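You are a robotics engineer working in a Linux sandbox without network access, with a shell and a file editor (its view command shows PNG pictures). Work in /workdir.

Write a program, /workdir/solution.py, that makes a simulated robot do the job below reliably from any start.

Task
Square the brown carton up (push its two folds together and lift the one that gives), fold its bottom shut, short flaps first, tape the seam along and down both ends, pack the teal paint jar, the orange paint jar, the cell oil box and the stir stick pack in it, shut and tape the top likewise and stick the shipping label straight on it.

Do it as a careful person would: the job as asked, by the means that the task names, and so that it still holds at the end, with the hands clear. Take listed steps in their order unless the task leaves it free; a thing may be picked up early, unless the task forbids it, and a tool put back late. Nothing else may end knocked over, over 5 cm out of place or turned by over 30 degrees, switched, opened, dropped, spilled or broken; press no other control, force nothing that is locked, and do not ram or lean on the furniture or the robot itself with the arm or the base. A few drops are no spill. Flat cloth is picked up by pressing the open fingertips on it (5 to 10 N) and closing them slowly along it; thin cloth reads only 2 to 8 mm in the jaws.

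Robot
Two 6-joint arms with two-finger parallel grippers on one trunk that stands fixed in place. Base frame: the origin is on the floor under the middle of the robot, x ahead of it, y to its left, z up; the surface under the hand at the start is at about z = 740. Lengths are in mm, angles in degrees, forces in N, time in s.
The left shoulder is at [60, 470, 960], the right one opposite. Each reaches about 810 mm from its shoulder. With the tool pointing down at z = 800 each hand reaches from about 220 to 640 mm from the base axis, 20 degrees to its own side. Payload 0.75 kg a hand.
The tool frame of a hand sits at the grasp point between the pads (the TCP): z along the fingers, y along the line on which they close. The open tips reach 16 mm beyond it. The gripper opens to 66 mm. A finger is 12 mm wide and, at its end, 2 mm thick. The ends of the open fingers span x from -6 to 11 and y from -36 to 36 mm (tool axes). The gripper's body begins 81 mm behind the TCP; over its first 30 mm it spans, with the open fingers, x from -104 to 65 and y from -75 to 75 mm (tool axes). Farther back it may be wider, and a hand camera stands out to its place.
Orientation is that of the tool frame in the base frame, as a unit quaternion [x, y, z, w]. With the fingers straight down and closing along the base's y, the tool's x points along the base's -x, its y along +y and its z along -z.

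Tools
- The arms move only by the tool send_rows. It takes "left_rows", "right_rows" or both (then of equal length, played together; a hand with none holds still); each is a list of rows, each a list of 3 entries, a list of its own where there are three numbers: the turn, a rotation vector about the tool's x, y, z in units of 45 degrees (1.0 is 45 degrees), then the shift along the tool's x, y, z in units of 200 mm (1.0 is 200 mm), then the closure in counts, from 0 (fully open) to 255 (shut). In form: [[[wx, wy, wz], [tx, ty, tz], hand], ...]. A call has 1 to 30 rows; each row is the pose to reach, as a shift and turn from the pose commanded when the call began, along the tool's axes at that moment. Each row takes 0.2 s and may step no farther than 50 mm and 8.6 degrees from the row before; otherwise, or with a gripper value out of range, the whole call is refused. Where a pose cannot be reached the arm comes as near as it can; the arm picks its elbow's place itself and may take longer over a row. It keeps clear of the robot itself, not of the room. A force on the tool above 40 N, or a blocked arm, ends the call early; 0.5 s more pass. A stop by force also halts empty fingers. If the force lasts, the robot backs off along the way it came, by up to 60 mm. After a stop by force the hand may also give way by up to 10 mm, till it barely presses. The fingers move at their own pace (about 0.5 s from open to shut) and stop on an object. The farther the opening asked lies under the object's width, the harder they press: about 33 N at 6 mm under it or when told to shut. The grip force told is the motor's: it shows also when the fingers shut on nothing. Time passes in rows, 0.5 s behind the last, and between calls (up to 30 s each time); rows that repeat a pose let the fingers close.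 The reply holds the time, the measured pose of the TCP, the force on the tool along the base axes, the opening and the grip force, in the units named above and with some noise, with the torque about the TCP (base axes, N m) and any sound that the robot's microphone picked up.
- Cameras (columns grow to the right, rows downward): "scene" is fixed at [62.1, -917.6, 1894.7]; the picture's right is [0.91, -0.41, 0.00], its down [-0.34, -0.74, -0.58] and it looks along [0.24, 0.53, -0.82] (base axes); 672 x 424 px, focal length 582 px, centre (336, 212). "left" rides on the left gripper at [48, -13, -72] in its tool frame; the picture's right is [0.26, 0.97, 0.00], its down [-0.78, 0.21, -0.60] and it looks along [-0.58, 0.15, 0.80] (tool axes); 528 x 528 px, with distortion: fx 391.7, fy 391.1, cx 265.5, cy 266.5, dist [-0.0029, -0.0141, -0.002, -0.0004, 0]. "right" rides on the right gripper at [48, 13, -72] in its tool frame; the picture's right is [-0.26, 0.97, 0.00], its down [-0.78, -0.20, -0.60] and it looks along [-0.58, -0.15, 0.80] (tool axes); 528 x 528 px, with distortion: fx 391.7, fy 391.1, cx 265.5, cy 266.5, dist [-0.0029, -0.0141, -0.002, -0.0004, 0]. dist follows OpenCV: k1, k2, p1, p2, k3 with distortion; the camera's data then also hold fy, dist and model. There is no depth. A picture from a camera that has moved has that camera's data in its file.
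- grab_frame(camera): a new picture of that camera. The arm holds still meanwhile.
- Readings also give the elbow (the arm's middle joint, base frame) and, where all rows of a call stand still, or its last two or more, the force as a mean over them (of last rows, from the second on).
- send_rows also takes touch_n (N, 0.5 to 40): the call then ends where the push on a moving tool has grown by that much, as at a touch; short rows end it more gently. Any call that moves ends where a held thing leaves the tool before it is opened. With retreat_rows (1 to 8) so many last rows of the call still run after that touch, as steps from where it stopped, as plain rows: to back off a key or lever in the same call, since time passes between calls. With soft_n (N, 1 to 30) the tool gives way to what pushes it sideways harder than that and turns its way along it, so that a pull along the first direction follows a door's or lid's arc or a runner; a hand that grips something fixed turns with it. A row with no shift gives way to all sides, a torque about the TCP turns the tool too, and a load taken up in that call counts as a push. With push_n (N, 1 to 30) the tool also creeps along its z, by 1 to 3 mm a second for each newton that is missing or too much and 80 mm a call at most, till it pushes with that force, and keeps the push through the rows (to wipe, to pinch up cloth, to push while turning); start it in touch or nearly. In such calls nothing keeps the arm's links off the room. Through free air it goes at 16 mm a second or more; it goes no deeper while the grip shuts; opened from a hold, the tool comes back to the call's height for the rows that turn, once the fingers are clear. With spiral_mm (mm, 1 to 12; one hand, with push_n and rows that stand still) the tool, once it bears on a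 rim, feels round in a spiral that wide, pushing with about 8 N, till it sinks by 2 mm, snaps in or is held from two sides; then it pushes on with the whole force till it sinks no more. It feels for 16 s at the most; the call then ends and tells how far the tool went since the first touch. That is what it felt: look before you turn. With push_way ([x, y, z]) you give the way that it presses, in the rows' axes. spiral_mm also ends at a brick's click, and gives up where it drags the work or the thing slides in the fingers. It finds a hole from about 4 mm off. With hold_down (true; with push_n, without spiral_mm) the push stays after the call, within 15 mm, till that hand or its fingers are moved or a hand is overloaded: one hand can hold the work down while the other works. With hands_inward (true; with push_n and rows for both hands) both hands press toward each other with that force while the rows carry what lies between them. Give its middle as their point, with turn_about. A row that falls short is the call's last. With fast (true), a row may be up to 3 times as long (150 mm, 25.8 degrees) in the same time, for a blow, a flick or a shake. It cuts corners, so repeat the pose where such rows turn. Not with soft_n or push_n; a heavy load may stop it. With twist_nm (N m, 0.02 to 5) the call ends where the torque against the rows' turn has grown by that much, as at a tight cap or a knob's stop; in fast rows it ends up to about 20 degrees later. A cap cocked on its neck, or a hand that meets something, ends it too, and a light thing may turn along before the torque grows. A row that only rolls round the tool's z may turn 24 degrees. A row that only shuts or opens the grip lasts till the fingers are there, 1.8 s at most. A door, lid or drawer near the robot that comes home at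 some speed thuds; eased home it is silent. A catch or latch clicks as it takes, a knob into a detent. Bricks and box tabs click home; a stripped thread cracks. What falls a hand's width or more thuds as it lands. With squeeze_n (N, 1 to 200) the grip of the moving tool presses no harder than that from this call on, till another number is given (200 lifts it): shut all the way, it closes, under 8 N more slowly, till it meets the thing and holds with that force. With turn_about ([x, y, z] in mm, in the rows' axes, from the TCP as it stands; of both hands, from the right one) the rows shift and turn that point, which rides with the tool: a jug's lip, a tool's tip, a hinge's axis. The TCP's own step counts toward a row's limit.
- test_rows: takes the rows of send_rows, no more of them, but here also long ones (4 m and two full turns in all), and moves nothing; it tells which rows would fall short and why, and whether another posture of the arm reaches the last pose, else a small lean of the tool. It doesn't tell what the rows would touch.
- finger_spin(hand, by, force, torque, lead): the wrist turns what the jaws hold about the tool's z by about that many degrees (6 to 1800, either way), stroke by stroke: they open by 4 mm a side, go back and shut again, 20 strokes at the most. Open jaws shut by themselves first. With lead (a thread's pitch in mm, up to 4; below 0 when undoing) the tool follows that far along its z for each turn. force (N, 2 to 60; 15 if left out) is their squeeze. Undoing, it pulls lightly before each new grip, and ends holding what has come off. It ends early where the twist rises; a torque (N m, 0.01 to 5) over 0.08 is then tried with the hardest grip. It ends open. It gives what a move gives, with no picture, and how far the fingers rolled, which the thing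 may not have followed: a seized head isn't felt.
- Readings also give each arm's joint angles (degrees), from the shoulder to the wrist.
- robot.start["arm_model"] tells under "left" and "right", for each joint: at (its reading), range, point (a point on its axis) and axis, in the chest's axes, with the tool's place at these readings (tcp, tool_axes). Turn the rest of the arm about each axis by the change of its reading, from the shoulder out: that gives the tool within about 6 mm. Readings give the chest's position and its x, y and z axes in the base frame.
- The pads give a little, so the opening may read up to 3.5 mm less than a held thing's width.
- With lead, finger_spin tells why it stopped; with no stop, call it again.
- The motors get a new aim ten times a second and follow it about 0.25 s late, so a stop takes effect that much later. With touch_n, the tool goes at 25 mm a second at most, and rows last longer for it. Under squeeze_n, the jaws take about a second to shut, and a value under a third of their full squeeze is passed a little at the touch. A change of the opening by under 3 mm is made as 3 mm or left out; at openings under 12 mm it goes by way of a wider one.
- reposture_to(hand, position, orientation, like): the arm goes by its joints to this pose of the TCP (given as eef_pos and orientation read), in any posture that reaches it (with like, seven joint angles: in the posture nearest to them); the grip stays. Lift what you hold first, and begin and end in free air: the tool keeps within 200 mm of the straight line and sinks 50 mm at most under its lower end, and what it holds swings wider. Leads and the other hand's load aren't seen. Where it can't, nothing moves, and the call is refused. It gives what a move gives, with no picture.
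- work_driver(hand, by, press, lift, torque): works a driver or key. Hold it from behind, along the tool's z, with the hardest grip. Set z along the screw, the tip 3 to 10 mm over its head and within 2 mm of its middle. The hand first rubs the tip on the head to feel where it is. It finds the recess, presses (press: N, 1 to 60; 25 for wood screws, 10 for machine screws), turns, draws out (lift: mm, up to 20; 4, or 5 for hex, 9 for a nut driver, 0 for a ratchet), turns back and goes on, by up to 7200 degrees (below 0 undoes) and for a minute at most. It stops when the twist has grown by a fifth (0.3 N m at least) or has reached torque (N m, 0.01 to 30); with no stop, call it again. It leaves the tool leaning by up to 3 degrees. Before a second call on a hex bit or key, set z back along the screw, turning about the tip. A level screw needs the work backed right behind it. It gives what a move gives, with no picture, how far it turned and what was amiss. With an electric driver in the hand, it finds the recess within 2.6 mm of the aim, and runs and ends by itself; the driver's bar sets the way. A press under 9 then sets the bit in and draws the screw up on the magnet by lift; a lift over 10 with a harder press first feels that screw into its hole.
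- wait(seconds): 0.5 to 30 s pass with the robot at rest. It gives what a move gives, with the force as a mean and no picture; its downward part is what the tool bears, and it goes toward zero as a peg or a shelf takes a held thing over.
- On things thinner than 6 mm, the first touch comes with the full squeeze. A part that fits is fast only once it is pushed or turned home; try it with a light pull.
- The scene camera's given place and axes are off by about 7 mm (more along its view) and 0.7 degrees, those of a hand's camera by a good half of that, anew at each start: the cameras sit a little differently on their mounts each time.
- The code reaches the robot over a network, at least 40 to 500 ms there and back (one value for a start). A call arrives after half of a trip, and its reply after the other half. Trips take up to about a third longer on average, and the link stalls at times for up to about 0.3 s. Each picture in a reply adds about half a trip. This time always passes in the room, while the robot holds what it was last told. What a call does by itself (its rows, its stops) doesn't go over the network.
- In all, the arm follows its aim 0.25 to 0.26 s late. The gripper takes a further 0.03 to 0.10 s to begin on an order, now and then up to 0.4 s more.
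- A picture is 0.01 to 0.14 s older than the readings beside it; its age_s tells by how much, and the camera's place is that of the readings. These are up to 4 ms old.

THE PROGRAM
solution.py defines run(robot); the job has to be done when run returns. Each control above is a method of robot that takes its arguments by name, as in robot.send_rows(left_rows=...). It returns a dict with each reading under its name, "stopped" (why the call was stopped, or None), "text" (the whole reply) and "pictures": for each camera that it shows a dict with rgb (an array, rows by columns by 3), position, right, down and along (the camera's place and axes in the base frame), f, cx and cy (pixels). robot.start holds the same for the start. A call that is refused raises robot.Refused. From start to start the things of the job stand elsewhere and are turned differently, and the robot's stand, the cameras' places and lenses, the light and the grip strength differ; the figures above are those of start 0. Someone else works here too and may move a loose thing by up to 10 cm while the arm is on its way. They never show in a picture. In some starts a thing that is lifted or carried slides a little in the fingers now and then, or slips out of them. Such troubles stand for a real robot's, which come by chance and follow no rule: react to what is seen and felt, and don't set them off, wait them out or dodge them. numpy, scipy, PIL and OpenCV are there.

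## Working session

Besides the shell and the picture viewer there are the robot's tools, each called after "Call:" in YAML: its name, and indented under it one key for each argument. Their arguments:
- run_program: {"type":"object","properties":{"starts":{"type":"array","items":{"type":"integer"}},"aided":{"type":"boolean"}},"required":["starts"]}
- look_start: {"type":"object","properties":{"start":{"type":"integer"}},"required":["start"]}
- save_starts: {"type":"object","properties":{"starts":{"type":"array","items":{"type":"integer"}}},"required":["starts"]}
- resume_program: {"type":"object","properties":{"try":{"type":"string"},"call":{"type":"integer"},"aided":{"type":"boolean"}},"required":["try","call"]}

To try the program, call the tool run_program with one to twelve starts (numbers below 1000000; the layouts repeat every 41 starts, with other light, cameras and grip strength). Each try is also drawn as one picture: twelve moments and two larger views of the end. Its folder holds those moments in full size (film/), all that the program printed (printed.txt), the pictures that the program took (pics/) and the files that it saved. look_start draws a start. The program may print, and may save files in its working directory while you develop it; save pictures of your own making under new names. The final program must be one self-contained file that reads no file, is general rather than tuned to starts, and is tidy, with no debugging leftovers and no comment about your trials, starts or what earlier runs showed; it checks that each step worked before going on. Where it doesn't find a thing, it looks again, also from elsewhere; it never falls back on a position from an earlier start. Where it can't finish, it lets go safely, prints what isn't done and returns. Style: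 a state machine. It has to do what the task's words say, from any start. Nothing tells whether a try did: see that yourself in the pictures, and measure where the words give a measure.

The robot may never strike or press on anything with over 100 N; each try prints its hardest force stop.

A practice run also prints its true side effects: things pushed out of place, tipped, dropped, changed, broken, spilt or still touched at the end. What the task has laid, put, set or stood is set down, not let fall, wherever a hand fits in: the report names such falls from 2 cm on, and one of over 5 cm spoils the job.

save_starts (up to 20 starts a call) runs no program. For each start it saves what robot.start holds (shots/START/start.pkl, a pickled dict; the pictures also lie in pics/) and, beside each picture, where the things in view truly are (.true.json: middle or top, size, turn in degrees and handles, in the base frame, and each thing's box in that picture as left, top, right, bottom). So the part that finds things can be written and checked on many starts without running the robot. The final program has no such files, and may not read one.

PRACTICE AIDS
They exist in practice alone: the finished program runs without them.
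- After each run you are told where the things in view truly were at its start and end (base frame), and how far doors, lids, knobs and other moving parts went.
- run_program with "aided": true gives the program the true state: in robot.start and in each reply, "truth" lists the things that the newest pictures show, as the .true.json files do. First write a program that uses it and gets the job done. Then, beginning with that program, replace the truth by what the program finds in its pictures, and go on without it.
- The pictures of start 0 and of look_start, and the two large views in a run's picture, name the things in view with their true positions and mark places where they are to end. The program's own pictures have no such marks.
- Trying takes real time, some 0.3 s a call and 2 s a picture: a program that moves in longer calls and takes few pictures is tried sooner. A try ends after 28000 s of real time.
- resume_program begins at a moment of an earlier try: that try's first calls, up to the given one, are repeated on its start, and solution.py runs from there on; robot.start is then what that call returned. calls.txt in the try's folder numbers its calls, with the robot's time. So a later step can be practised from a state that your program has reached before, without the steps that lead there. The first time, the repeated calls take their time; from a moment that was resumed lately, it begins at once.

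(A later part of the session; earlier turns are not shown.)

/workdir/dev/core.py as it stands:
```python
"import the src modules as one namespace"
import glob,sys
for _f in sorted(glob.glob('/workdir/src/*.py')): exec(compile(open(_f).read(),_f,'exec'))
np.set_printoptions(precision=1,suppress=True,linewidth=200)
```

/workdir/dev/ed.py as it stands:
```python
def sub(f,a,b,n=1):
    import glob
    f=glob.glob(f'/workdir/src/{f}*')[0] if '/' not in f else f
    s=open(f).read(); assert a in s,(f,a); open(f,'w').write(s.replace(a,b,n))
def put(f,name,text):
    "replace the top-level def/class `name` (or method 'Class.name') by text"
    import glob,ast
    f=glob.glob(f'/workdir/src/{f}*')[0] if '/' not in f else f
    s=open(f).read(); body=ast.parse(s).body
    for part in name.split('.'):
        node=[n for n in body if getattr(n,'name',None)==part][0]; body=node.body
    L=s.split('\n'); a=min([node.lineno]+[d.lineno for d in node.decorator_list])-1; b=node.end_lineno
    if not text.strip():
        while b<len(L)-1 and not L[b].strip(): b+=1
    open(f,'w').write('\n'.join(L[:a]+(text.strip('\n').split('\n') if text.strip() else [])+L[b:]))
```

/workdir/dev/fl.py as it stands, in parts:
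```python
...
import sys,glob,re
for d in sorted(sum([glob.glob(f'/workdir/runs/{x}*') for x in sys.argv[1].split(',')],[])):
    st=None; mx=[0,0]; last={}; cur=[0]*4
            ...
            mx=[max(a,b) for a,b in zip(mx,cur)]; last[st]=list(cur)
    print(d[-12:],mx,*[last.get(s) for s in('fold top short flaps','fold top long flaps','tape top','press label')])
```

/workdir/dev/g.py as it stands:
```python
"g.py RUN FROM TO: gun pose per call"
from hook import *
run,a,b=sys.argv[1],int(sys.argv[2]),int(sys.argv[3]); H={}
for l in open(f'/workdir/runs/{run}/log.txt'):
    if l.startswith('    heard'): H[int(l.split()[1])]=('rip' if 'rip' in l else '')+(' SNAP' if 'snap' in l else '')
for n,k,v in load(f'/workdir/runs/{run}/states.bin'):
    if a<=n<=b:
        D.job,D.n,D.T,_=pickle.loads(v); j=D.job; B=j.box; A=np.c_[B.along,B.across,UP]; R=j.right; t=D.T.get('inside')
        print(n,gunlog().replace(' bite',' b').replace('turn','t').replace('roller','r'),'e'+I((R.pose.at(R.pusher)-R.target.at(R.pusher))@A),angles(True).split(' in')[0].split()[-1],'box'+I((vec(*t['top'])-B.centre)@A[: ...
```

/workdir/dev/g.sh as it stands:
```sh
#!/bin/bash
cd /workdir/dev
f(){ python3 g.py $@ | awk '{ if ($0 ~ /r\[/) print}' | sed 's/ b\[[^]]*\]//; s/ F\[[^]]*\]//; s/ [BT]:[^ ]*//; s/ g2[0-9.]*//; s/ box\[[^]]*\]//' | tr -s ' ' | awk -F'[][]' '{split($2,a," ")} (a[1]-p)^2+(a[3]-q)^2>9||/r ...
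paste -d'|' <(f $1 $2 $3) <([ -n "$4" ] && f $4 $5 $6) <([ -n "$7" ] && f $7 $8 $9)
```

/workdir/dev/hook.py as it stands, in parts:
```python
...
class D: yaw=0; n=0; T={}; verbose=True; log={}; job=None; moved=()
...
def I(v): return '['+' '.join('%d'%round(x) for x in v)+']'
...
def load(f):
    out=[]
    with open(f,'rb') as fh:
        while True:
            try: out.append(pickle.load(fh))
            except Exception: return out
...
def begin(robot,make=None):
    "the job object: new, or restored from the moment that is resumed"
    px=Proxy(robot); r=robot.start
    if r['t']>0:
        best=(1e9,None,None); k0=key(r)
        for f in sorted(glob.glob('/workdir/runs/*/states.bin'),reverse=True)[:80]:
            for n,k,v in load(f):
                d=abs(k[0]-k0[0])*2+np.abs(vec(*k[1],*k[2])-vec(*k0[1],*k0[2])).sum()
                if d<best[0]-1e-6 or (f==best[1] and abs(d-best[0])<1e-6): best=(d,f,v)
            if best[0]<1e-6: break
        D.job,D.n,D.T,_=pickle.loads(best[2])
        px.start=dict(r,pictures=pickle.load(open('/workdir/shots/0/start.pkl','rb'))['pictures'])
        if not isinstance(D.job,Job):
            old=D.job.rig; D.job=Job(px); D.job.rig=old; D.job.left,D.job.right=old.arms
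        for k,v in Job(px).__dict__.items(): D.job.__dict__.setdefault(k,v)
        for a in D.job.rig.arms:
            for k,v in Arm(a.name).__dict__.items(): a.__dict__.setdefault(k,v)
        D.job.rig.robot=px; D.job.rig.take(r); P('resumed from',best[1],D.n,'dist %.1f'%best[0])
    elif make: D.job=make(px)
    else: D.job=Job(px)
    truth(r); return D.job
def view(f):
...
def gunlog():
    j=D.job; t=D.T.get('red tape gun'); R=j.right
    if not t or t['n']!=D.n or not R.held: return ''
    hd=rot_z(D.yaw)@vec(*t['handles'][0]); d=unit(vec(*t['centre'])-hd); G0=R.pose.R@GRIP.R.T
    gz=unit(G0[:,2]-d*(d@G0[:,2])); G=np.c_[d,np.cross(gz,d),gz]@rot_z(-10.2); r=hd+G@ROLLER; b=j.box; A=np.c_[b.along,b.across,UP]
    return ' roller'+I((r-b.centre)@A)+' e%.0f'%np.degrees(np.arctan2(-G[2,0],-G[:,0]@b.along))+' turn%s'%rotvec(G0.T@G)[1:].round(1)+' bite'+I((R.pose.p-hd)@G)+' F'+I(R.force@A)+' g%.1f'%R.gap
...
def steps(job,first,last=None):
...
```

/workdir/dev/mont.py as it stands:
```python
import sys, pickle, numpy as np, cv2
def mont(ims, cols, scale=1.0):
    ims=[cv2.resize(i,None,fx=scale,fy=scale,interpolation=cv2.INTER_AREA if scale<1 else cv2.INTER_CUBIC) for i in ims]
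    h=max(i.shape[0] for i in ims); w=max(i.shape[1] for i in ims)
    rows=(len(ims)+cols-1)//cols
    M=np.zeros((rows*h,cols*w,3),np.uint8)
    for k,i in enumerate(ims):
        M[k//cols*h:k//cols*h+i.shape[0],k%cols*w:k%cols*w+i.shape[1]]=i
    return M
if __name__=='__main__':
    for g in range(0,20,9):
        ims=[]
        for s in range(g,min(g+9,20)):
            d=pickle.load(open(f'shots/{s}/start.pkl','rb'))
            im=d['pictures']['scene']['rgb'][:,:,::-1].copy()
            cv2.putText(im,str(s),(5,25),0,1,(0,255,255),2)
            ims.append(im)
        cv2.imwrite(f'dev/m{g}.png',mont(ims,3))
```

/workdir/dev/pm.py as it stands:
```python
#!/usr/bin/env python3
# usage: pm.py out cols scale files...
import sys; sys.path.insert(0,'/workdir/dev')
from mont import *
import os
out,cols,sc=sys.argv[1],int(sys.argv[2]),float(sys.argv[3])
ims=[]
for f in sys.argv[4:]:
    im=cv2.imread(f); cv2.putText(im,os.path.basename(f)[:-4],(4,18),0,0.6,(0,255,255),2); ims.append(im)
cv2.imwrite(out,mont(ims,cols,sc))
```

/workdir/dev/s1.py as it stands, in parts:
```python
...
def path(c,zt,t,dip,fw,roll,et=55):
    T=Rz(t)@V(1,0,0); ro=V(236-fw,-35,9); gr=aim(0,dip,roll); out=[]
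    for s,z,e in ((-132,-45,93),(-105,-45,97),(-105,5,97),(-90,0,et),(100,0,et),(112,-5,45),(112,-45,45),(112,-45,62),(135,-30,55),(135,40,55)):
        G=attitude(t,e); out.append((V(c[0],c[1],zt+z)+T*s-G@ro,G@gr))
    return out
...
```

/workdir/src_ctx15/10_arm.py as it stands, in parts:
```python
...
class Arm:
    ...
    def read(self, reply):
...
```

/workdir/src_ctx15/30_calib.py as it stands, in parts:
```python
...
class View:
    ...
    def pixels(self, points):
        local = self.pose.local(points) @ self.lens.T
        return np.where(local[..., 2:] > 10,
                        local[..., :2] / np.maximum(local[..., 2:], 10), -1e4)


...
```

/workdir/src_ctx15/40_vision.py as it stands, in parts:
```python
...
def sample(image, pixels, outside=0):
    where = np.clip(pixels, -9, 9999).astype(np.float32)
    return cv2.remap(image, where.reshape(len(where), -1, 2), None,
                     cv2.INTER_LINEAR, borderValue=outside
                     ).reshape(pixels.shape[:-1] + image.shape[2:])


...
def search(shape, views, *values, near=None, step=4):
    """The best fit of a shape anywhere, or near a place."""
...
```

```bash
cd /workdir && grep -B28 'TROUBLE 764' runs/133_start150/log.txt | sed 's/^\(#[0-9]*\) l .* r /\1 r /; s/B:[-0-9,]* //' | grep -E 'loc|#75[4-9]|#76'; cat src/74_tape.py; grep -B62 -A70 'TROUBLE 373' runs/133_start150/log.txt | grep -E 'gun|sight|loc|TROUBLE' | cut -c1-150
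```

```text
#754 r [370 -294 819] e[-1 5 2] F[3 5 6] g0 W89 T:52,128,0,0
#755 r [370 -306 808] e[-1 2 -1] F[0 4 4] g0 W89 T:52,152,0,0
#756 r [371 -314 805] e[-1 1 -1] F[-1 4 6] g0 W89 T:52,165,0,0
#757 r [371 -317 804] e[-1 3 -1] F[4 10 -3] g0 W89 T:52,170,0,0
#758 r [371 -317 804] e[-2 6 0] F[4 12 -1] g0 W89 T:52,169,0,-1
#759 r [370 -319 804] e[-3 4 0] F[1 11 -5] g0 W89 T:52,169,0,-1
#760 r [367 -272 902] e[-2 1 1] F[2 0 -6] g0 W89 T:52,95,0,-1
#761 r [357 -154 902] e[-1 0 1] F[-4 -6 -1] g0 W89 T:52,95,0,-1
#762 r [357 -155 849] e[-1 0 3] F[0 1 6] g0 W89 T:81,95,0,-1
#763 r [358 -154 833] e[0 -2 3] F[4 4 2] g0 W89 T:104,95,0,-1
#764 r [358 -172 901] e[-2 1 -1] F[1 1 -6] g0 W89 T:57,95,0,-1
# ---------------------------------------------------------------- taping

ROLL, ROLLER = vec(131, 26, 0), vec(236, -35, 0)    # from the handle's middle
HANDLE = 24
BITE = vec(40, 0, -4)
GRIP = Pose(vec(39, 0, -6), aim(0, 37, 180))    # once the gun has drooped
GUN_OUTLINE = [(x, y, z) for z in (-29, 29) for x, y in (
    (248, -35), (236, -47), (189, 25), (173, 64), (134, 80), (95, 64))]
ROLL_AND_STRIP = (drum(108, -24, 24) + ROLL, np.vstack([
    drum(24, -24, 24) + ROLLER, cuboid(1, 1, -24, 24) + (160, 20, 0)]))

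# The roller's way: s, h, the handle's slope, how far the gun yields in the
# grip, the lean of the surface's normal toward the left end, and the force.
READY = ((-165, 50, 90), (-165, 10, 90), (-150, -40, 93), (-136, -64, 93))
NEAR_END = ((-120, -66, 93, 1, -90, 1), (-119, -62, 93, 6.5, -90, 6),
            (-119, -44, 93, 6.5, -90, 6), (-119, -26, 93, 6.5, -90, 6),
            (-119, -10, 93, 6.5, -90, 6), (-121, -8, 92, 1, -90, 0),
            (-120, 8, 87, 1, -90, 0), (-112, 18, 80, 1, 0, 0),
            (-102, 17, 75, 1, 0, 0), (-101, 10, 74, 1, 0, 13),
            (-82, 10, 70, 1, 0, 13), (-55, 10, 66, 2, 0, 13))
ALONG = ((-25, 10, 66, 2, 0, 13), (10, 10, 65, 2, 0, 13), (45, 10, 63, 2, 0, 13),
         (75, 10, 60, 3, 0, 12), (100, 10, 57, 3, 0, 12))
FAR_END = ((102, 15, 55, 0, 0, 0), (122, 13, 51, 0, 0, 0),
           (128, 2, 48, 0, 0, 0), (126, -12, 45, 0, 0, 0),
           (119, -13, 42, -2, 90, 1), (119, -13, 41, -5.5, 90, 6),
           (119, -30, 41, -5.5, 90, 6), (119, -46, 41, -5.5, 90, 6),
           (119, -63, 41, -5.5, 90, 6))
CUT = ((119, -64, 52, -5.5, 90, 5), (122, -64, 60, -5.5, 90, 5))
AWAY = ((148, -60, 64), (142, 45, 72), (-60, 70, 68))


def take_gun(job):
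    """Lift the gun in a light grip, so that it droops until its handle bears
    against the palm, and only then hold it fast."""
    rig, right = job.rig, job.right
    gun = frame(job.find_again(GUN, right, distance=360), HANDLE_HEIGHT)
    right.grip = OPEN
    poses = job.enter(right, *[
        [bite.raised(110), bite.raised(22), bite]
        for off in (0, 5, -5, 10, -10)
        for bite in [gun.then(Pose(BITE, aim(off, 55, 180)))]], enough=5)
    job.confirm(GUN, right)
    above = right.goal
    rig.reach(right, poses[1], mm=20)
    rig.track(right=[poses[2].raised(8), poses[2]])
    job.grasp(right, above, squeeze_n=16)
    right.carry(4.3, GRIP.local(vec(115, 10, 0)), GRIP.local(vec(*GUN_OUTLINE)))
    rig.go(right, poses[0], mm=12)
    rig.grip(right, SHUT, squeeze_n=200)
    check_grip(right, GUN.name, HANDLE)


def sight_gun(job):
    """The right hand's pose in the gun's axes, as the left camera sees it."""
    def grip(tilt, x, z):
        return Pose(GRIP.p + (x, 0, z), rot_y(tilt) @ GRIP.R)

    def parts(*slip):
        gun = job.right.pose.raised(-TABLE).then(grip(*slip).inverse())
        return list(map(gun.at, ROLL_AND_STRIP))

    shape = Shape("tape", TAPE, 360, parts, play=(2, 2, .01))
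    views = [job.rig.look(job.left)]
    quality, values = best_of(fit(shape, (0, 0, 0, tilt, 0, 0), views, 35, 99)
                              for tilt in (0, -5, 4))
    require(quality > .35 and abs(values[3]) < 9, "the gun sits badly in the hand")
    return grip(*values[3:])


def rolling(box, grip, s, h, slope, lag=0):
    """The hand's pose that has the roller over the seam and the handle rising
    ahead by a slope, when the gun yields in the grip by the angle lag."""
    def axes(angle):
        down = -cos(angle) * box.along - sin(angle) * UP
        return np.c_[down, np.cross(down, box.across), -box.across]

    return Pose(box.at(s, 0, h) - axes(slope) @ (ROLLER - grip.p),
                axes(slope + lag) @ grip.R)


def roll_along(job, grip, way):
    rig, right, box = job.rig, job.right, job.box
    right.pusher = grip.local(ROLLER)
    for *key, lean, force in way:
        normal = sin(lean) * box.along + cos(lean) * UP
        rig.play(rig.plan(None, rolling(box, grip, *key), 6, 2.5),
                 push={right: -force * normal})
        require(right.lag < 25, "the gun is caught")
        rig.learn(right, .35, keep_push=True)


def seam_holds(box):
    """The left hand's options to press both long flaps down with open jaws, and
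    then to make room for the gun and press on the far one."""
    return [[tips_at(box.at(62, n, h), box.aim(180, dip)) for n, h in (
        (0, 85), (0, 55), (0, 42), (0, 30), (0, 18), (0, 9), (0, 4),
        (0, 34), (75, 39))]
        + [tips_at(box.at(15, 54, h), box.aim(115, 49, roll)) for h in (30, -1)]
        for dip in (42, 34) for roll in (-90, 90)]


def hold_beside(job, way):
    rig, left = job.rig, job.left
    rig.go(left, way[0], mm=8)
    left.grip = SHUT
    rig.reach(left, way[1:3], mm=15)
    rig.go(left, way[3], mm=8, relax=False)
    rig.move(way[3], push={left: -15 * UP}, relax=False)


def lay_tape(job):
    """Run the gun up the right end, along the seam and down the left end."""
    rig, left, right, box = job.rig, job.left, job.right, job.box

    def poses(grip, way):
        return [rolling(box, grip, *key[:4]) for key in way]

    whole = READY + NEAR_END + ALONG + FAR_END + AWAY
    left.grip = OPEN
    hold = job.enter(left, *seam_holds(box))
    rig.settle(left)
    job.enter(right, poses(GRIP, whole))
    check_grip(right, GUN.name, HANDLE)
    grip = sight_gun(job)
    require(right.follow(right.goal, poses(grip, whole)),
            "the gun sits badly in the hand")
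    job.confirm_box(left)
    rig.track(left=hold[1:7])
    rig.move(hold[6], push={left: -20 * UP}, relax=False)
    rig.reach(right, poses(grip, READY[1:]), mm=14)
    roll_along(job, grip, NEAR_END)
    hold_beside(job, hold[7:])
    roll_along(job, grip, ALONG + FAR_END)
    rig.heard.clear()
    for key in CUT:
        if "snap" not in "".join(rig.heard):
            roll_along(job, grip, [key])
    rig.go(right, poses(grip, AWAY), mm=15)
    rig.go(left, left.target.backed(70))


def shows_tape(view, box, s, h):
    """Tape is redder than the card on both sides of it."""
    red, green, _ = sample(view.rgb, view.pixels(np.array([
        [box.at(s, middle + n, h) for n in range(-9, 10, 2)]
        for middle in (0, -50, 50)]))).mean(1).T + 1
    return red[0] / green[0] > 1.045 * max(red[1:] / green[1:])


def check_tape(job):
    job.find_box()
    box = job.box
    for arm, end in ((job.left, LEFT), (job.right, RIGHT)):
        view = job.watch(arm, box.at(end * HALF_LONG, 0, 0), 280,
                         *azimuth(-end * box.along) - vec(0, 20, 40))
        require(all(shows_tape(view, box, end * s, 0) for s in range(5, 96, 15)),
                "the tape does not cover the seam")
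        require(all(shows_tape(view, box, end * HALF_LONG, h) for h in (-14, -36)),
                "the tape does not reach down both ends")


def tape(job):
    """Tape the seam along and down both ends."""
    place_box(job, spot_for(job), 25, 6)
    take_gun(job)
    lay_tape(job)
    job.put_back(job.right)
    check_tape(job)
    job.flaps = ALL_DOWN


   gun 336  roller[-85 -5 11] e57 turn[-4.  9.] bite[39 1 -6] F[-1 -3 4] g24.4 W88 B:93,95,90,90 T:-,0,1,-
   gun 355  roller[118 -12 -70] e42 turn[-5.6 -5.9] bite[36 1 -8] F[5 -1 0] g23.5 W89 B:92,95,90,90 T:-,0,1,-
  loc #371 carton q59,68 [345 -106 142 0 86 85] d[1 0 0] W89 B:90,95,90,90
! TROUBLE 373 tape bottom: the tape does not cover the seam ['74:168', '74:156', '00:25']
  loc #382 carton q57,66 [345 -106 141 -1 87 86] d[2 0 -1] W89 B:90,95,90,90
  loc #385 tape g q92 [357 -772 9] d[3 -1 0] 
   sight 401 q61,63,61 tilt 2.3 [6 0 1] roller [-164 -8 54] true  roller[-165 -7 51] e90 turn[-2.   0.6] bite[
   gun 424  roller[-94 -4 11] e57 turn[-2.5  8.8] bite[40 2 -5] F[-3 -4 4] g24.1 W89 B:-,94,90,90 T:-,0,2,-
```

```bash
cd /workdir && sed -n '/^#76[1-4]/p' runs/133_start150/log.txt | cut -c1-140; python3 dev/pm.py dev/a.png 3 1 runs/133_start150/L373_left.png $(ls runs/133_start150/L4[5-6]*.png | tail -5 | head -2); ls runs/133_start150/L4[5-7]*.png; grep -h -E '^   gun' runs/133*/log.txt | cut -c1-80 | awk '{print $3,$4,$5,$6,$7,$8,$9}' | paste - - - | cut -c1-170
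```

```text
#761 r [357 -154 902] e[-1 0 1] F[-4 -6 -1] g0 W89 B:89,-,90,90 T:52,95,0,-1
#762 r [357 -155 849] e[-1 0 3] F[0 1 6] g0 W89 B:89,89,90,90 T:81,95,0,-1
#763 l [263 -152 892] e[0 -2 3] F[0 3 26] g2 r [358 -154 833] e[0 -2 3] F[4 4 2] g0 W89 B:89,89,90,90 T:104,95,0,-1
#764 r [358 -172 901] e[-2 1 -1] F[1 1 -6] g0 W89 B:89,-,90,90 T:57,95,0,-1
runs/133_start150/L455_left.png
runs/133_start150/L458_right.png
runs/133_start150/L459_scene.png
runs/133_start150/L461_left.png
runs/133_start150/L463_right.png
runs/133_start150/L465_left.png
runs/133_start150/L467_right.png
runs/133_start150/L468_scene.png
runs/133_start150/L471_left.png
runs/133_start150/L472_right.png
runs/133_start150/L473_scene.png
roller[-79 1 10] e61 turn[-0.4 5.2] bite[26	roller[117 1 -68] e42 turn[-1.1 -6.1] bite[23	roller[-62 -2 8] e66 turn[-3.6 1.6] bite[39
roller[120 3 -68] e42 turn[-3.1 -6.1] bite[37	roller[-74 -1 11] e61 turn[-1.4 4.8] bite[39	roller[123 -8 -70] e43 turn[-3. -6.5] bite[37
roller[-68 -4 8] e63 turn[-1.6 3.6] bite[42	roller[125 -2 -67] e42 turn[-1.1 -5.7] bite[41	roller[-72 -15 10] e62 turn[-4.9 5. ]
roller[121 -18 -69] e43 turn[-6.7 -7.3] bite[33	roller[-67 -13 8] e63 turn[-0. 3.3] bite[38	roller[124 -10 -68] e42 turn[-0.6 -6.5] bite[37
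roller[-73 0 10] e63 turn[-2.6 3.5] bite[36	roller[117 1 -68] e43 turn[-3.2 -6.4] bite[33	roller[-68 1 9] e65 turn[-2.8 2.5] bite[36
roller[116 2 -69] e42 turn[-3.1 -6.1] bite[32	roller[-63 -2 10] e64 turn[-2.1 2. ]	roller[121 -2 -65] e41 turn[-1.2 -5.3] bite[41
roller[-61 -1 9] e65 turn[-0.3 2.5] bite[43	roller[125 0 -68] e42 turn[ 0.6 -5.9]	roller[-79 -1 10] e61 turn[-2.9 5.8] bite[39
roller[121 -8 -70] e43 turn[-5.3 -7.5] bite[38	roller[-69 -3 8] e63 turn[-3. 4.4] bite[40	roller[122 -6 -69] e43 turn[-4.4 -7. ]
roller[-62 1 10] e66 turn[-1.8 1.9] bite[38	roller[115 -1 -66] e42 turn[-3.3 -5.7] bite[37	roller[-61 4 8] e66 turn[1. 0.9] bite[37
roller[117 4 -65] e41 turn[ 1.2 -5.3]	roller[-77 -3 10] e63 turn[-1.7 4.1] bite[40	roller[114 -2 -67] e43 turn[-3.1 -7. ]
roller[-76 -2 8] e63 turn[-1.6 3.6] bite[37	roller[118 -6 -70] e43 turn[-4.1 -7.7] bite[34	roller[-85 -5 11] e57 turn[-4. 9.] bite[39
roller[118 -12 -70] e42 turn[-5.6 -5.9] bite[36	roller[-94 -4 11] e57 turn[-2.5 8.8] bite[40	roller[122 -9 -73] e43 turn[-3.9 -6.6] bite[36
roller[-68 -3 8] e63 turn[-2.7 3.7] bite[41	roller[120 -1 -70] e42 turn[-2.9 -6.3] bite[38	roller[-55 -2 10] e65 turn[-2.7 2. ]
roller[122 0 -67] e42 turn[-2.3 -5.8] bite[42	roller[-54 0 8] e66 turn[-2.2 1.3] bite[42	roller[125 0 -67] e42 turn[-2.7 -5.8] bite[43
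```

View /workdir/dev/a.png

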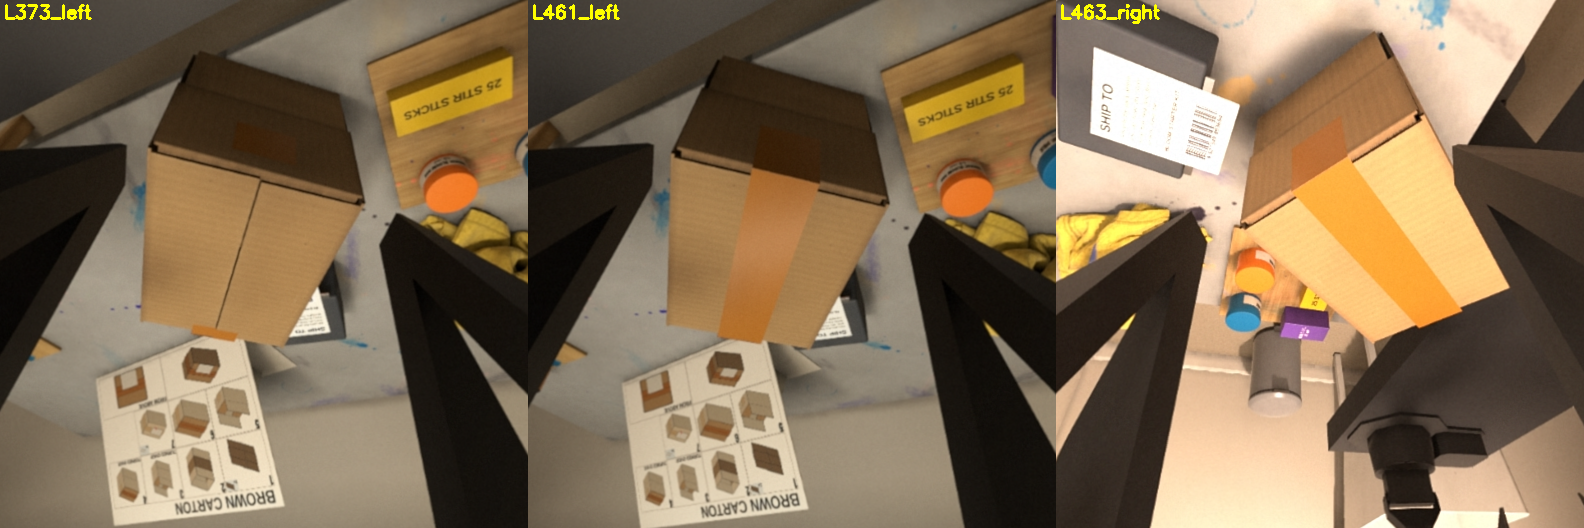

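```bash
cd /workdir && grep -h shift runs/133*/log.txt | tr '\n' ' '; cat src/40_vision.py | sed -n 1,140p
```

```text
  shift [-3 -1] spot [350 -120 740]   shift [5 0] spot [357 -120 740]   shift [4 4] spot [360 -120 740]   shift [-6 2] spot [351 -120 740]   shift [5 -1] spot [360 -120 740]   shift [1 -1] spot [354 -120 740]   shift [-3 0] spot [399 -120 740]   shift [-4 4] spot [351 -137 740]   shift [-1 0] spot [354 -120 740]   shift [3 -3] spot [408 -120 740] # ---------------------------------------------------------------- seeing

# A colour is a hue, its tolerance, and the least saturation.
BROWN, TAPE, RED = (33, 14, .27), (32, 12, .58), (2, 12, .4)
TEAL, ORANGE = (204, 22, .38), (22, 11, .55)
PURPLE, YELLOW = (268, 30, .2), (53, 11, .35)
WHITE = None
OVEREXPOSED = 245

# parts(*values) gives the corners of convex parts, about the thing's middle on
# the table. It is found at x, y, yaw and these values, and looks the same when
# it is turned by its period. Its play is how far x, y and yaw may be off.
Shape = namedtuple("Shape", "name colour period parts play",
                   defaults=[(60, 60, 25)])
Fit = namedtuple("Fit", "quality values")


def grid(height, step):
    """Points over the part of the table that matters."""
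    x, y = np.mgrid[160:780:step, -900:500:step]
    return np.stack([x, y, np.full(x.shape, TABLE + height)], -1)


def sample(image, pixels, outside=0):
    where = np.clip(pixels, -9, 9999).astype(np.float32)
    return cv2.remap(image, where.reshape(len(where), -1, 2), None,
                     cv2.INTER_LINEAR, borderValue=outside
                     ).reshape(pixels.shape[:-1] + image.shape[2:])


def table_shown(view):
    """The colours that a picture has where the table is."""
    return sample(view.rgb, view.pixels(grid(0, 12)[12:39, 15:92])).reshape(-1, 3)


def table_colour(views):
    """The colour in which a camera shows the grey table."""
    colours = np.vstack([table_shown(view) for view in views]).astype(float)
    colours = colours[colours.min(1) > .5 * np.percentile(colours.min(1), 97)]
    blueness = colours[:, 2] / colours[:, 0]
    return np.median(colours[blueness >= np.percentile(blueness, 40)], axis=0)


@lru_cache(64)
def likeness(view, colour):
    """Where a picture has a colour, from 0 to 1, and where it is so dark that
    it may show the robot."""
    rgb = np.minimum(view.rgb / view.grey, OVEREXPOSED / view.grey.max())
    hue, saturation, value = cv2.split(cv2.cvtColor(
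        cv2.GaussianBlur(rgb.astype(np.float32), (0, 0), .9), cv2.COLOR_RGB2HSV))
    if colour is WHITE:
        like = np.clip(1.1 * value * (1 - saturation) - .55, 0, 1)
        return (cv2.morphologyEx(like, cv2.MORPH_CLOSE, np.ones((7, 7))),
                (value < .15).astype(np.float32))
    like = (np.clip(.5 + (colour[1] - np.abs(wrap(hue - colour[0]))) / 6, 0, 1)
            * np.clip(.5 + (saturation - colour[2]) / .18, 0, 1)
            * np.clip(value * saturation / .04 - 1.5, 0, 1))
    return like, ((value < .42) & (like < .5)).astype(np.float32)


def frame(values, height=0):
    """The axes of a thing at x, y and yaw, so high above the table."""
    return Pose(vec(*values[:2], TABLE + height), rot_z(values[2]))


def placed(shape, values):
    return list(map(frame(values).at, shape.parts(*values[3:])))


def outline(view, parts):
    """Points on the parts' common outline in a picture, each as weights of all
    their corners, and the outward normals there."""
    corners = view.pixels(np.vstack(parts))
    size = view.rgb.shape[1::-1]
    basis = np.eye(len(corners))
    weights, normals, hulls = [], [], []
    for own in np.split(np.arange(len(corners)),
                        np.cumsum([len(part) for part in parts])[:-1]):
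        ring = own[cv2.convexHull(corners[own].astype(np.float32),
                                  returnPoints=False).ravel()]
        sides = corners[np.roll(ring, -1)] - corners[ring]
        lengths = norm(sides, axis=1) + 1e-9
        outward = sides[:, ::-1] * (1, -1) / lengths[:, None]
        side, share = np.divmod(np.interp(
            np.arange(2, min(lengths.sum(), 6000), 5),
            np.r_[0, lengths.cumsum()], np.arange(len(ring) + 1)), 1)
        side = side.astype(int)
        weights.append(basis[ring[side]] * (1 - share[:, None])
                       + basis[np.roll(ring, -1)[side]] * share[:, None])
        normals.append(outward[side])
        hulls.append((outward, (outward * corners[ring]).sum(1)))
    weights, normals = np.vstack(weights), np.vstack(normals)
    beside = weights @ corners + 4 * normals
    keep = ((beside > 4) & (beside + 5 < size)).all(1) & (corners.min() > -1e4)
    for outward, offsets in hulls:
        keep &= (beside @ outward.T > offsets).any(1)
    return weights[keep], normals[keep]


def edges(view, shape, values, reach):
    """For the points of a shape's outline that are not hidden: how far out its
    colour ends within reach (NaN if not), in mm; that distance's rates of
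    change with the values; and the pixels per mm."""
    parts = placed(shape, values)
    weights, normals = outline(view, parts)
    if not len(weights):
        return np.zeros((0, len(values) + 2))
    points = weights @ np.vstack(parts)
    pixels = view.pixels(points)
    zoom = view.lens[0, 0] / view.pose.local(points)[:, 2]
    rates = np.transpose([
        ((view.pixels(weights @ np.vstack(placed(shape, values + step)))
          - pixels) * normals).sum(1) / zoom / .1
        for step in .1 * np.eye(len(values))])
    far = int(min(reach * zoom.max(), 90)) + 2
    like, dark = (sample(image, pixels[:, None] + normals[:, None]
                         * np.arange(-far - 4, far + 5)[:, None], outside)
                  for image, outside in zip(likeness(view, shape.colour), (0, 1)))
    fall = (like[:, 2:-6] - like[:, 6:-2]) * (dark[:, 8:] < .5)
    offsets = np.arange(-far, far + 1) / zoom[:, None]
    rated = fall * (fall > .3) * (1 - (offsets / (reach + 2 / zoom[:, None])) ** 2)
    near = np.abs(np.arange(2 * far + 1) - rated.argmax(1)[:, None]) <= 3
    mass = np.maximum(fall, 0) ** 2 * near + 1e-12
    found = np.where(rated.max(1) > 0, (mass * offsets).sum(1) / mass.sum(1),
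                     np.nan)
    return np.c_[found, rates, zoom][dark[:, [far, far + 8]].max(1) < .5]


def fit(shape, guess, views, reach=30, doubt=2.5):
    """Fit a shape's outline to pictures. The quality is the share of the
    outline that then lies on an edge; 0 if its place stays in more doubt."""
    values = np.array(guess, float)
    prior = vec(*shape.play, *[5] * (len(values) - 3)) ** -2
    for span in np.geomspace(reach, 3, 7):
        table = np.vstack([edges(view, shape, values, span) for view in views])
        seen = table[~np.isnan(table[:, 0])]
        found, rates, zoom = seen[:, 0], seen[:, 1:-1], seen[:, -1]
        step = np.zeros(len(values))
        for scale in (span, span / 2, span / 3):
            weight = .3 / (1 + zoom ** -2) / (
```

```bash
cd /workdir && cat > dev/tp.py <<'E'
"tp.py RUNGLOB: the taped faces unfolded from the check pictures -> dev/a.png"
from hook import *
import re
rows=[]
for d in sorted(sum([glob.glob(f'/workdir/runs/{x}*') for x in sys.argv[1].split(',')],[])):
    fs=sorted(glob.glob(d+'/L*.pkl'),key=lambda f:int(re.search(r'L(\d+)',f)[1])); S={n:v for n,k,v in load(d+'/states.bin')}; row=[]
    st=[pickle.load(open(f,'rb'))['state'] for f in fs]
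    for state in('tape bottom','tape top'):
        two=[f for f,s in zip(fs,st) if s==state][-2:]; im=np.zeros((121,400,3),np.uint8)
        for f,end in zip(two,(1,-1)):
            n=int(re.search(r'L(\d+)',f)[1])
            if n-1 not in S: continue
            box=pickle.loads(S[n-1])[0].box; v=view(f)
            u=np.arange(200)[None,:,None]; w=np.arange(-60,61)[:,None,None]
            pts=box.centre+end*np.minimum(u,HALF_LONG)*box.along+w*box.across-(np.maximum(0,u-HALF_LONG)+1)*UP
            part=sample(v.rgb,v.pixels(pts)).astype(float)
            for a,b in((0,109),(109,200)): part[:,a:b]*=vec(190,160,130)/np.median(part[:20,a:b].reshape(-1,3),0)
            part=np.clip(part,0,255).astype(np.uint8)[:,:,::-1]
            if end==1: im[:,:200]=part[:,::-1]
            else: im[:,200:]=part
        im[60,::6]=0; im[::6,[200-108-50,200+108+50]]=(255,0,0)
        cv2.putText(im,d[-3:]+state[4:],(2,12),0,.4,(255,255,255)); row.append(cv2.copyMakeBorder(im,1,1,1,1,0))
    rows.append(np.hstack(row))
if len(rows)%2: rows.append(rows[0]*0)
cv2.imwrite('/workdir/dev/a.png',np.vstack([np.hstack(rows[i:i+2]) for i in range(0,len(rows),2)]))
E
python3 dev/tp.py 133
```

```text
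(no output)
```

View /workdir/dev/a.png

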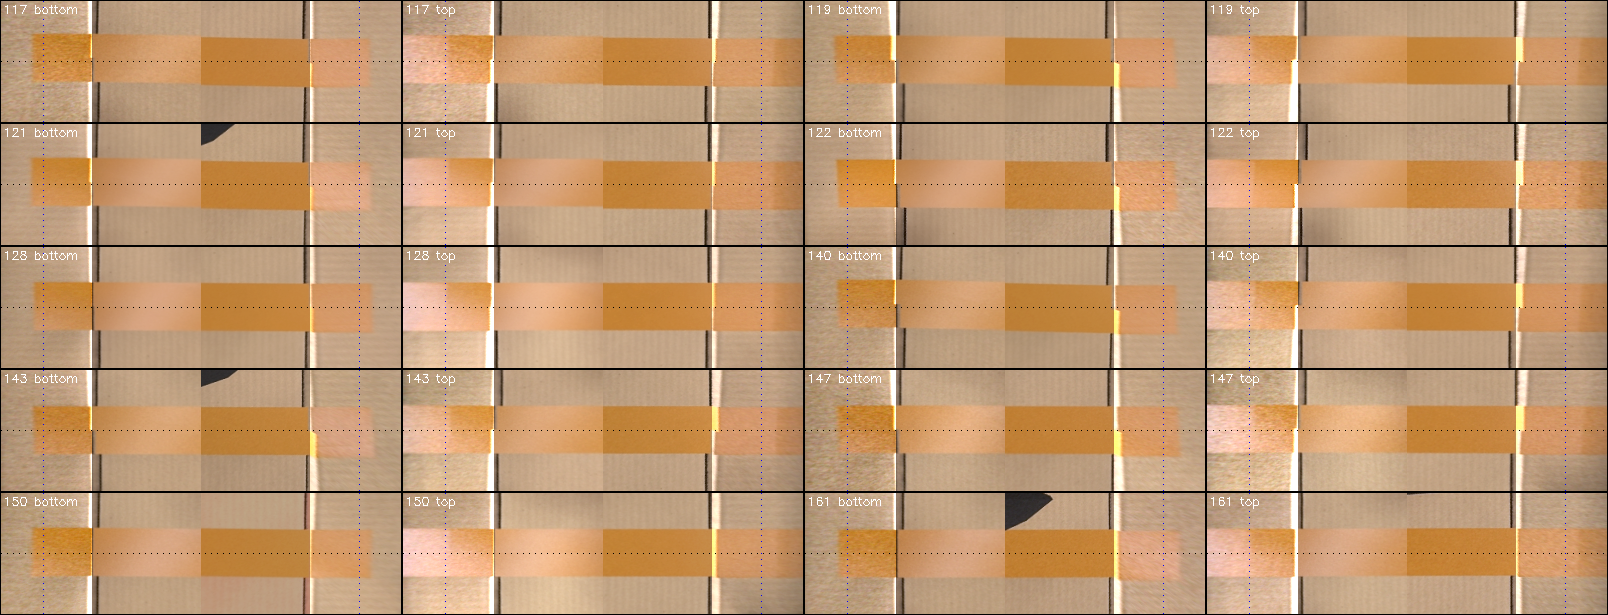

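```bash
cd /workdir && dev/g.sh 133_start150 331 343 | cut -c1-120; echo; dev/g.sh 133_start150 419 430 | cut -c1-120; grep -E 'sight' runs/133*/log.txt | cut -c15-100
```

```text
331 r[-120 0 4] e87 t[-3. 1.5] e[2 1 1] ||
332 r[-112 1 12] e80 t[-2.6 1.6] e[3 0 0] ||
333 r[-103 3 11] e75 t[-2.3 1.2] e[1 1 0] ||
334 r[-111 -1 8] e73 t[-2.5 1.5] e[-7 -2 4] rip||
335 r[-115 -9 4] e65 t[-2.5 3.6] e[-23 -10 -2] ||
336 r[-85 -5 11] e57 t[-4. 9.] e[-5 -3 -2] ||
337 r[-82 -3 10] e58 t[-3.8 8.9] e[-3 -2 -2] ||
342 r[-46 -3 11] e59 t[-4. 9.3] e[4 0 -1] ||
343 r[-9 -6 10] e59 t[-4.6 8.8] e[5 0 -1] ||

419 r[-120 2 4] e87 t[-2.2 1.3] e[0 2 2] ||
420 r[-112 0 13] e80 t[-2.5 1.3] e[1 1 0] ||
421 r[-102 1 12] e75 t[-2. 1.2] e[1 1 0] ||
422 r[-112 -6 3] e73 t[-2. 0.9] e[-11 -7 -2] rip||
424 r[-94 -4 11] e57 t[-2.5 8.8] e[-16 -4 -2] ||
425 r[-81 -1 10] e58 t[-2.4 8.6] e[-2 -2 -1] rip||
430 r[-40 0 10] e60 t[-2.9 8.3] e[8 1 0] rip||
117/log.txt:   sight 305 q61,61,60 tilt 0.7 [-8 0 -2] roller [-167 -4 39] true  roller
117/log.txt:   sight 748 q58,58,59 tilt 2.8 [5 0 -2] roller [-165 -10 53] true  roller
119/log.txt:   sight 292 q59,59,60 tilt 1.3 [6 0 1] roller [-160 -8 53] true  roller[-
119/log.txt:   sight 729 q56,57,58 tilt 1.4 [6 0 0] roller [-162 -10 53] true  roller[
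121/log.txt:   sight 292 q63,63,63 tilt 3.5 [-1 0 -2] roller [-165 -22 48] true  rolle
121/log.txt:   sight 778 q58,58,57 tilt -1.0 [2 0 2] roller [-162 -3 48] true  roller[
122/log.txt:   sight 310 q66,66,65 tilt 1.9 [4 0 -1] roller [-170 -7 52] true  roller[
122/log.txt:   sight 753 q61,62,61 tilt 2.6 [2 0 -2] roller [-170 -11 52] true  roller
128/log.txt:   sight 321 q62,62,62 tilt 1.9 [4 0 0] roller [-159 -10 51] true  roller[
128/log.txt:   sight 759 q59,57,58 tilt -0.2 [6 0 2] roller [-159 -3 53] true  roller[
140/log.txt:   sight 339 q60,45,61 tilt 3.5 [4 0 -2] roller [-163 -13 53] true  roller
140/log.txt:   sight 773 q58,46,58 tilt 3.1 [5 0 -2] roller [-162 -12 53] true  roller
143/log.txt:   sight 309 q62,57,62 tilt 2.4 [6 0 0] roller [-168 -8 53] true  roller[-
143/log.txt:   sight 744 q57,50,57 tilt -0.7 [4 0 3] roller [-167 2 49] true  roller[-
147/log.txt:   sight 340 q62,61,62 tilt 1.5 [6 0 1] roller [-170 -6 54] true  roller[-
147/log.txt:   sight 844 q61,56,61 tilt 1.6 [4 0 0] roller [-171 -7 50] true  roller[-
150/log.txt:   sight 313 q63,63,63 tilt 2.9 [6 0 0] roller [-163 -9 55] true  roller[-
150/log.txt:   sight 401 q61,63,61 tilt 2.3 [6 0 1] roller [-164 -8 54] true  roller[-
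150/log.txt:   sight 906 q59,58,59 tilt 2.7 [7 0 0] roller [-165 -10 56] true  roller[
161/log.txt:   sight 307 q61,56,60 tilt 2.6 [6 0 -1] roller [-159 -11 54] true  roller
161/log.txt:   sight 785 q50,49,56 tilt 3.0 [6 0 -1] roller [-160 -13 55] true  roller
```

```bash
cd /workdir && cat dev/g.sh; cat > dev/gl.py <<'E'
"gl.py RUNGLOB: the roller around its landing on the top"
from hook import *
import re
for d in sorted(sum([glob.glob(f'/workdir/runs/{x}*') for x in sys.argv[1].split(',')],[])):
    ends=[int(m) for m in re.findall(r'^   gun (\d+)',open(d+'/log.txt').read(),re.M)][::2]
    S={n:v for n,k,v in load(d+'/states.bin')}
    for e in ends:
        o=[]
        for n in range(e-3,e+1):
            if n not in S: continue
            D.job,D.n,D.T,r=pickle.loads(S[n]); g=gunlog(); b=D.job.box
            m=re.search(r'roller\[(.*?)\] e(\d+) turn\[(.*?)\]',g)
            if m: o.append(I(vec(*map(float,m[1].split()))+vec(*D.job.dshift,0)@np.c_[b.along,b.across,UP])+' t%.0f'%float(m[3].split()[1])+('*' if r.get('heard') else ''))
        print(d[-3:],*o,sep=' | ')
E
python3 dev/gl.py 133
```

```text
#!/bin/bash
cd /workdir/dev
f(){ python3 g.py $@ | awk '{ if ($0 ~ /r\[/) print}' | sed 's/ b\[[^]]*\]//; s/ F\[[^]]*\]//; s/ [BT]:[^ ]*//; s/ g2[0-9.]*//; s/ box\[[^]]*\]//' | tr -s ' ' | awk -F'[][]' '{split($2,a," ")} (a[1]-p)^2+(a[3]-q)^2>9||/rip|SNAP/{print} {p=a[1];q=a[3]}' | cut -c1-60; }
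paste -d'|' <(f $1 $2 $3) <([ -n "$4" ] && f $4 $5 $6) <([ -n "$7" ] && f $7 $8 $9)
117 | [-100 4 11] t1 | [-101 3 11] t1* | [-92 -1 11] t1 | [-77 -2 10] t5*
117 | [-101 1 12] t1 | [-101 -2 8] t1* | [-85 -5 9] t1* | [-60 -5 8] t2*
119 | [-103 3 10] t1 | [-105 2 10] t1* | [-103 1 10] t2 | [-78 2 11] t5*
119 | [-101 4 13] t1 | [-102 -1 9] t1* | [-86 1 8] t0 | [-72 -1 8] t4*
121 | [-97 -4 13] t1 | [-99 -6 10] t0* | [-85 -9 9] t0* | [-72 -9 10] t5
121 | [-99 -4 13] t1 | [-99 -5 9] t0* | [-82 -6 8] t0* | [-68 -7 8] t3
122 | [-102 2 13] t1 | [-103 -1 10] t1* | [-98 -2 10] t2 | [-68 -2 10] t4*
122 | [-100 3 13] t1 | [-100 0 8] t1* | [-89 -3 8] t2 | [-63 -1 9] t2*
128 | [-102 1 13] t2 | [-102 2 10] t2* | [-89 0 10] t1 | [-67 1 10] t2*
128 | [-102 2 12] t2 | [-101 -1 8] t1* | [-87 -2 8] t1 | [-65 2 9] t2*
140 | [-101 2 13] t0 | [-104 -1 10] t1* | [-96 -3 11] t2 | [-80 -1 10] t6*
140 | [-100 0 11] t0 | [-102 -3 8] t1* | [-88 -2 8] t1 | [-70 -3 8] t4*
143 | [-102 3 11] t1 | [-106 3 10] t1* | [-96 0 10] t2 | [-60 -1 10] t2*
143 | [-99 2 11] t1 | [-102 1 9] t1* | [-90 0 8] t1 | [-59 2 8] t1*
147 | [-103 -1 13] t1 | [-105 -1 10] t1* | [-93 -4 10] t2 | [-72 -2 10] t4*
147 | [-101 1 12] t1 | [-102 -2 8] t1* | [-88 -3 8] t1 | [-71 -1 8] t4*
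150 | [-102 3 11] t1 | [-110 -1 8] t2* | [-114 -9 4] t4 | [-84 -5 11] t9
150 | [-101 1 12] t1 | [-111 -6 3] t1* | [-112 -6 4] t4 | [-93 -4 11] t9
150 | [-100 3 11] t1 | [-99 1 8] t0* | [-92 -2 8] t1 | [-67 -3 8] t4*
161 | [-102 2 10] t2 | [-101 2 10] t1* | [-93 0 10] t1 | [-59 -2 10] t2*
161 | [-103 4 13] t1 | [-104 0 8] t2* | [-90 1 9] t1 | [-58 0 8] t1*
```

```bash
cd /workdir && python3 - <<'E'
import sys; sys.path.insert(0,'dev')
from ed import *
sub('74','''(-102, 17, 75, 1, 0, 0), (-101, 10, 74, 1, 0, 13),
            (-82, 10, 70, 1, 0, 13)''','''(-93, 17, 75, 1, 0, 0), (-90, 10, 74, 1, 0, 13),
            (-78, 10, 70, 1, 0, 13)''')
E
grep -n '== tape' runs/133_start150/log.txt runs/133_start121/log.txt; cat > dev/exp.py <<'E'
from hook import *
def run(robot):
    j=begin(robot); D.top=True; D.tries=1
    steps(j,j.state,j.state)
E
```

```text
runs/133_start150/log.txt:233:== tape bottom @289
runs/133_start150/log.txt:321:== tape bottom @377
runs/133_start150/log.txt:797:== tape top @882
runs/133_start121/log.txt:215:== tape bottom @269
runs/133_start121/log.txt:646:== tape top @731
runs/133_start121/log.txt:667:== tape top @756
```

Call:
resume_program:
  try: "133_start150"
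  call: 289
  aided: true

```text
start 150: the program ran to its end; ended at 678 s after 85 calls; force stops 0; side effects: order board was pushed out of place; picture: runs/134_start150/film.png
truly, at the start (base frame, mm): brown carton middle [358.0, -359.0, 742.0], turned -77.0 degrees; teal paint jar middle [431.0, 28.0, 769.0], turned -88.0 degrees; brown carton inside top [315.0, -368.0, 818.0], turned -77.0 degrees; orange paint jar middle [435.0, -72.0, 769.0], turned -88.0 degrees; cell oil box middle [331.0, 39.0, 766.0], turned -88.0 degrees; stir stick pack middle [335.0, -64.0, 761.0], turned -88.0 degrees; shipping label middle [553.0, -119.0, 815.0], turned -98.0 degrees; order board middle [378.0, -24.0, 744.0], turned -88.0 degrees; brown carton back wall middle [391.0, -505.0, 751.0], turned to 178.0 degrees (shut 90.0, open 0.0); brown carton left wall middle [352.0, -329.0, 748.0], turned to 2.0 degrees (shut 90.0, open 0.0); brown carton back bottom flap middle [304.0, -524.0, 751.0], turned to 0.0 degrees (shut 90.0, open 0.0); brown carton front bottom flap middle [272.0, -378.0, 742.0], turned to 0.0 degrees (shut 90.0, open 0.0); brown carton left bottom flap middle [269.0, -348.0, 748.0], turned to 0.0 degrees (shut 90.0, open 0.0); brown carton right wall middle [398.0, -535.0, 744.0], turned to 2.0 degrees (shut 90.0, open 0.0); brown carton back top flap middle [478.0, -486.0, 751.0], turned to 0.0 degrees (shut 90.0, open 0.0); brown carton left top flap middle [435.0, -311.0, 748.0], turned to 0.0 degrees (shut 90.0, open 0.0)
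truly, at the end (base frame, mm): brown carton middle [295.0, -165.0, 866.0], turned -38.0 degrees; teal paint jar middle [438.0, 204.0, 769.0], turned -90.0 degrees; brown carton inside top [343.0, -105.0, 911.0], turned -38.0 degrees; orange paint jar middle [437.0, 103.0, 769.0], turned -90.0 degrees; cell oil box middle [335.0, 218.0, 766.0], turned -89.0 degrees; stir stick pack middle [337.0, 114.0, 761.0], turned -90.0 degrees; shipping label middle [553.0, -119.0, 815.0], turned -98.0 degrees; brown carton right bottom flap middle [399.0, -148.0, 909.0], turned to 95.7 degrees (shut 90.0, open 0.0); brown carton left bottom flap middle [290.0, -63.0, 911.0], turned to 93.0 degrees (shut 90.0, open 0.0); brown carton right wall middle [428.0, -172.0, 866.0], turned to 88.8 degrees (shut 90.0, open 0.0); brown carton left wall middle [261.0, -39.0, 866.0], turned to 88.8 degrees (shut 90.0, open 0.0); brown carton front bottom flap middle [319.0, -135.0, 917.0], turned to 90.4 degrees (shut 90.0, open 0.0); brown carton back bottom flap middle [370.0, -76.0, 917.0], turned to 90.6 degrees (shut 90.0, open 0.0); brown carton back wall middle [393.0, -46.0, 866.0], turned to 91.2 degrees (shut 90.0, open 0.0); brown carton right top flap middle [428.0, -172.0, 782.0], turned to 0.1 degrees (shut 90.0, open 0.0); brown carton left top flap middle [261.0, -39.0, 782.0], turned to 0.0 degrees (shut 90.0, open 0.0)
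truly, parts that move: brown carton back wall turns from 90 (shut) to 0 (open) degrees: 178 at the start, 45 to 178 on the way, 91.2 at the end; brown carton left wall turns from 90 (shut) to 0 (open) degrees: 2 at the start, 2 to 135 on the way, 88.8 at the end; brown carton back bottom flap turns from 90 (shut) to 0 (open) degrees: 0 at the start, -16.2 to 90.6 on the way, 90.6 at the end; brown carton front bottom flap turns from 90 (shut) to 0 (open) degrees: 0 at the start, -2.3 to 90.5 on the way, 90.4 at the end; brown carton left bottom flap turns from 90 (shut) to 0 (open) degrees: 0 at the start, 0 to 157.8 on the way, 93 at the end; brown carton right wall turns from 90 (shut) to 0 (open) degrees: 2 at the start, 2 to 135 on the way, 88.8 at the end; brown carton back top flap turns from 90 (shut) to 0 (open) degrees: 0 at the start, -0.4 to 4.7 on the way, 2 at the end; brown carton left top flap turns from 90 (shut) to 0 (open) degrees: 0 at the start, 0 to 0 on the way, 0 at the end
```

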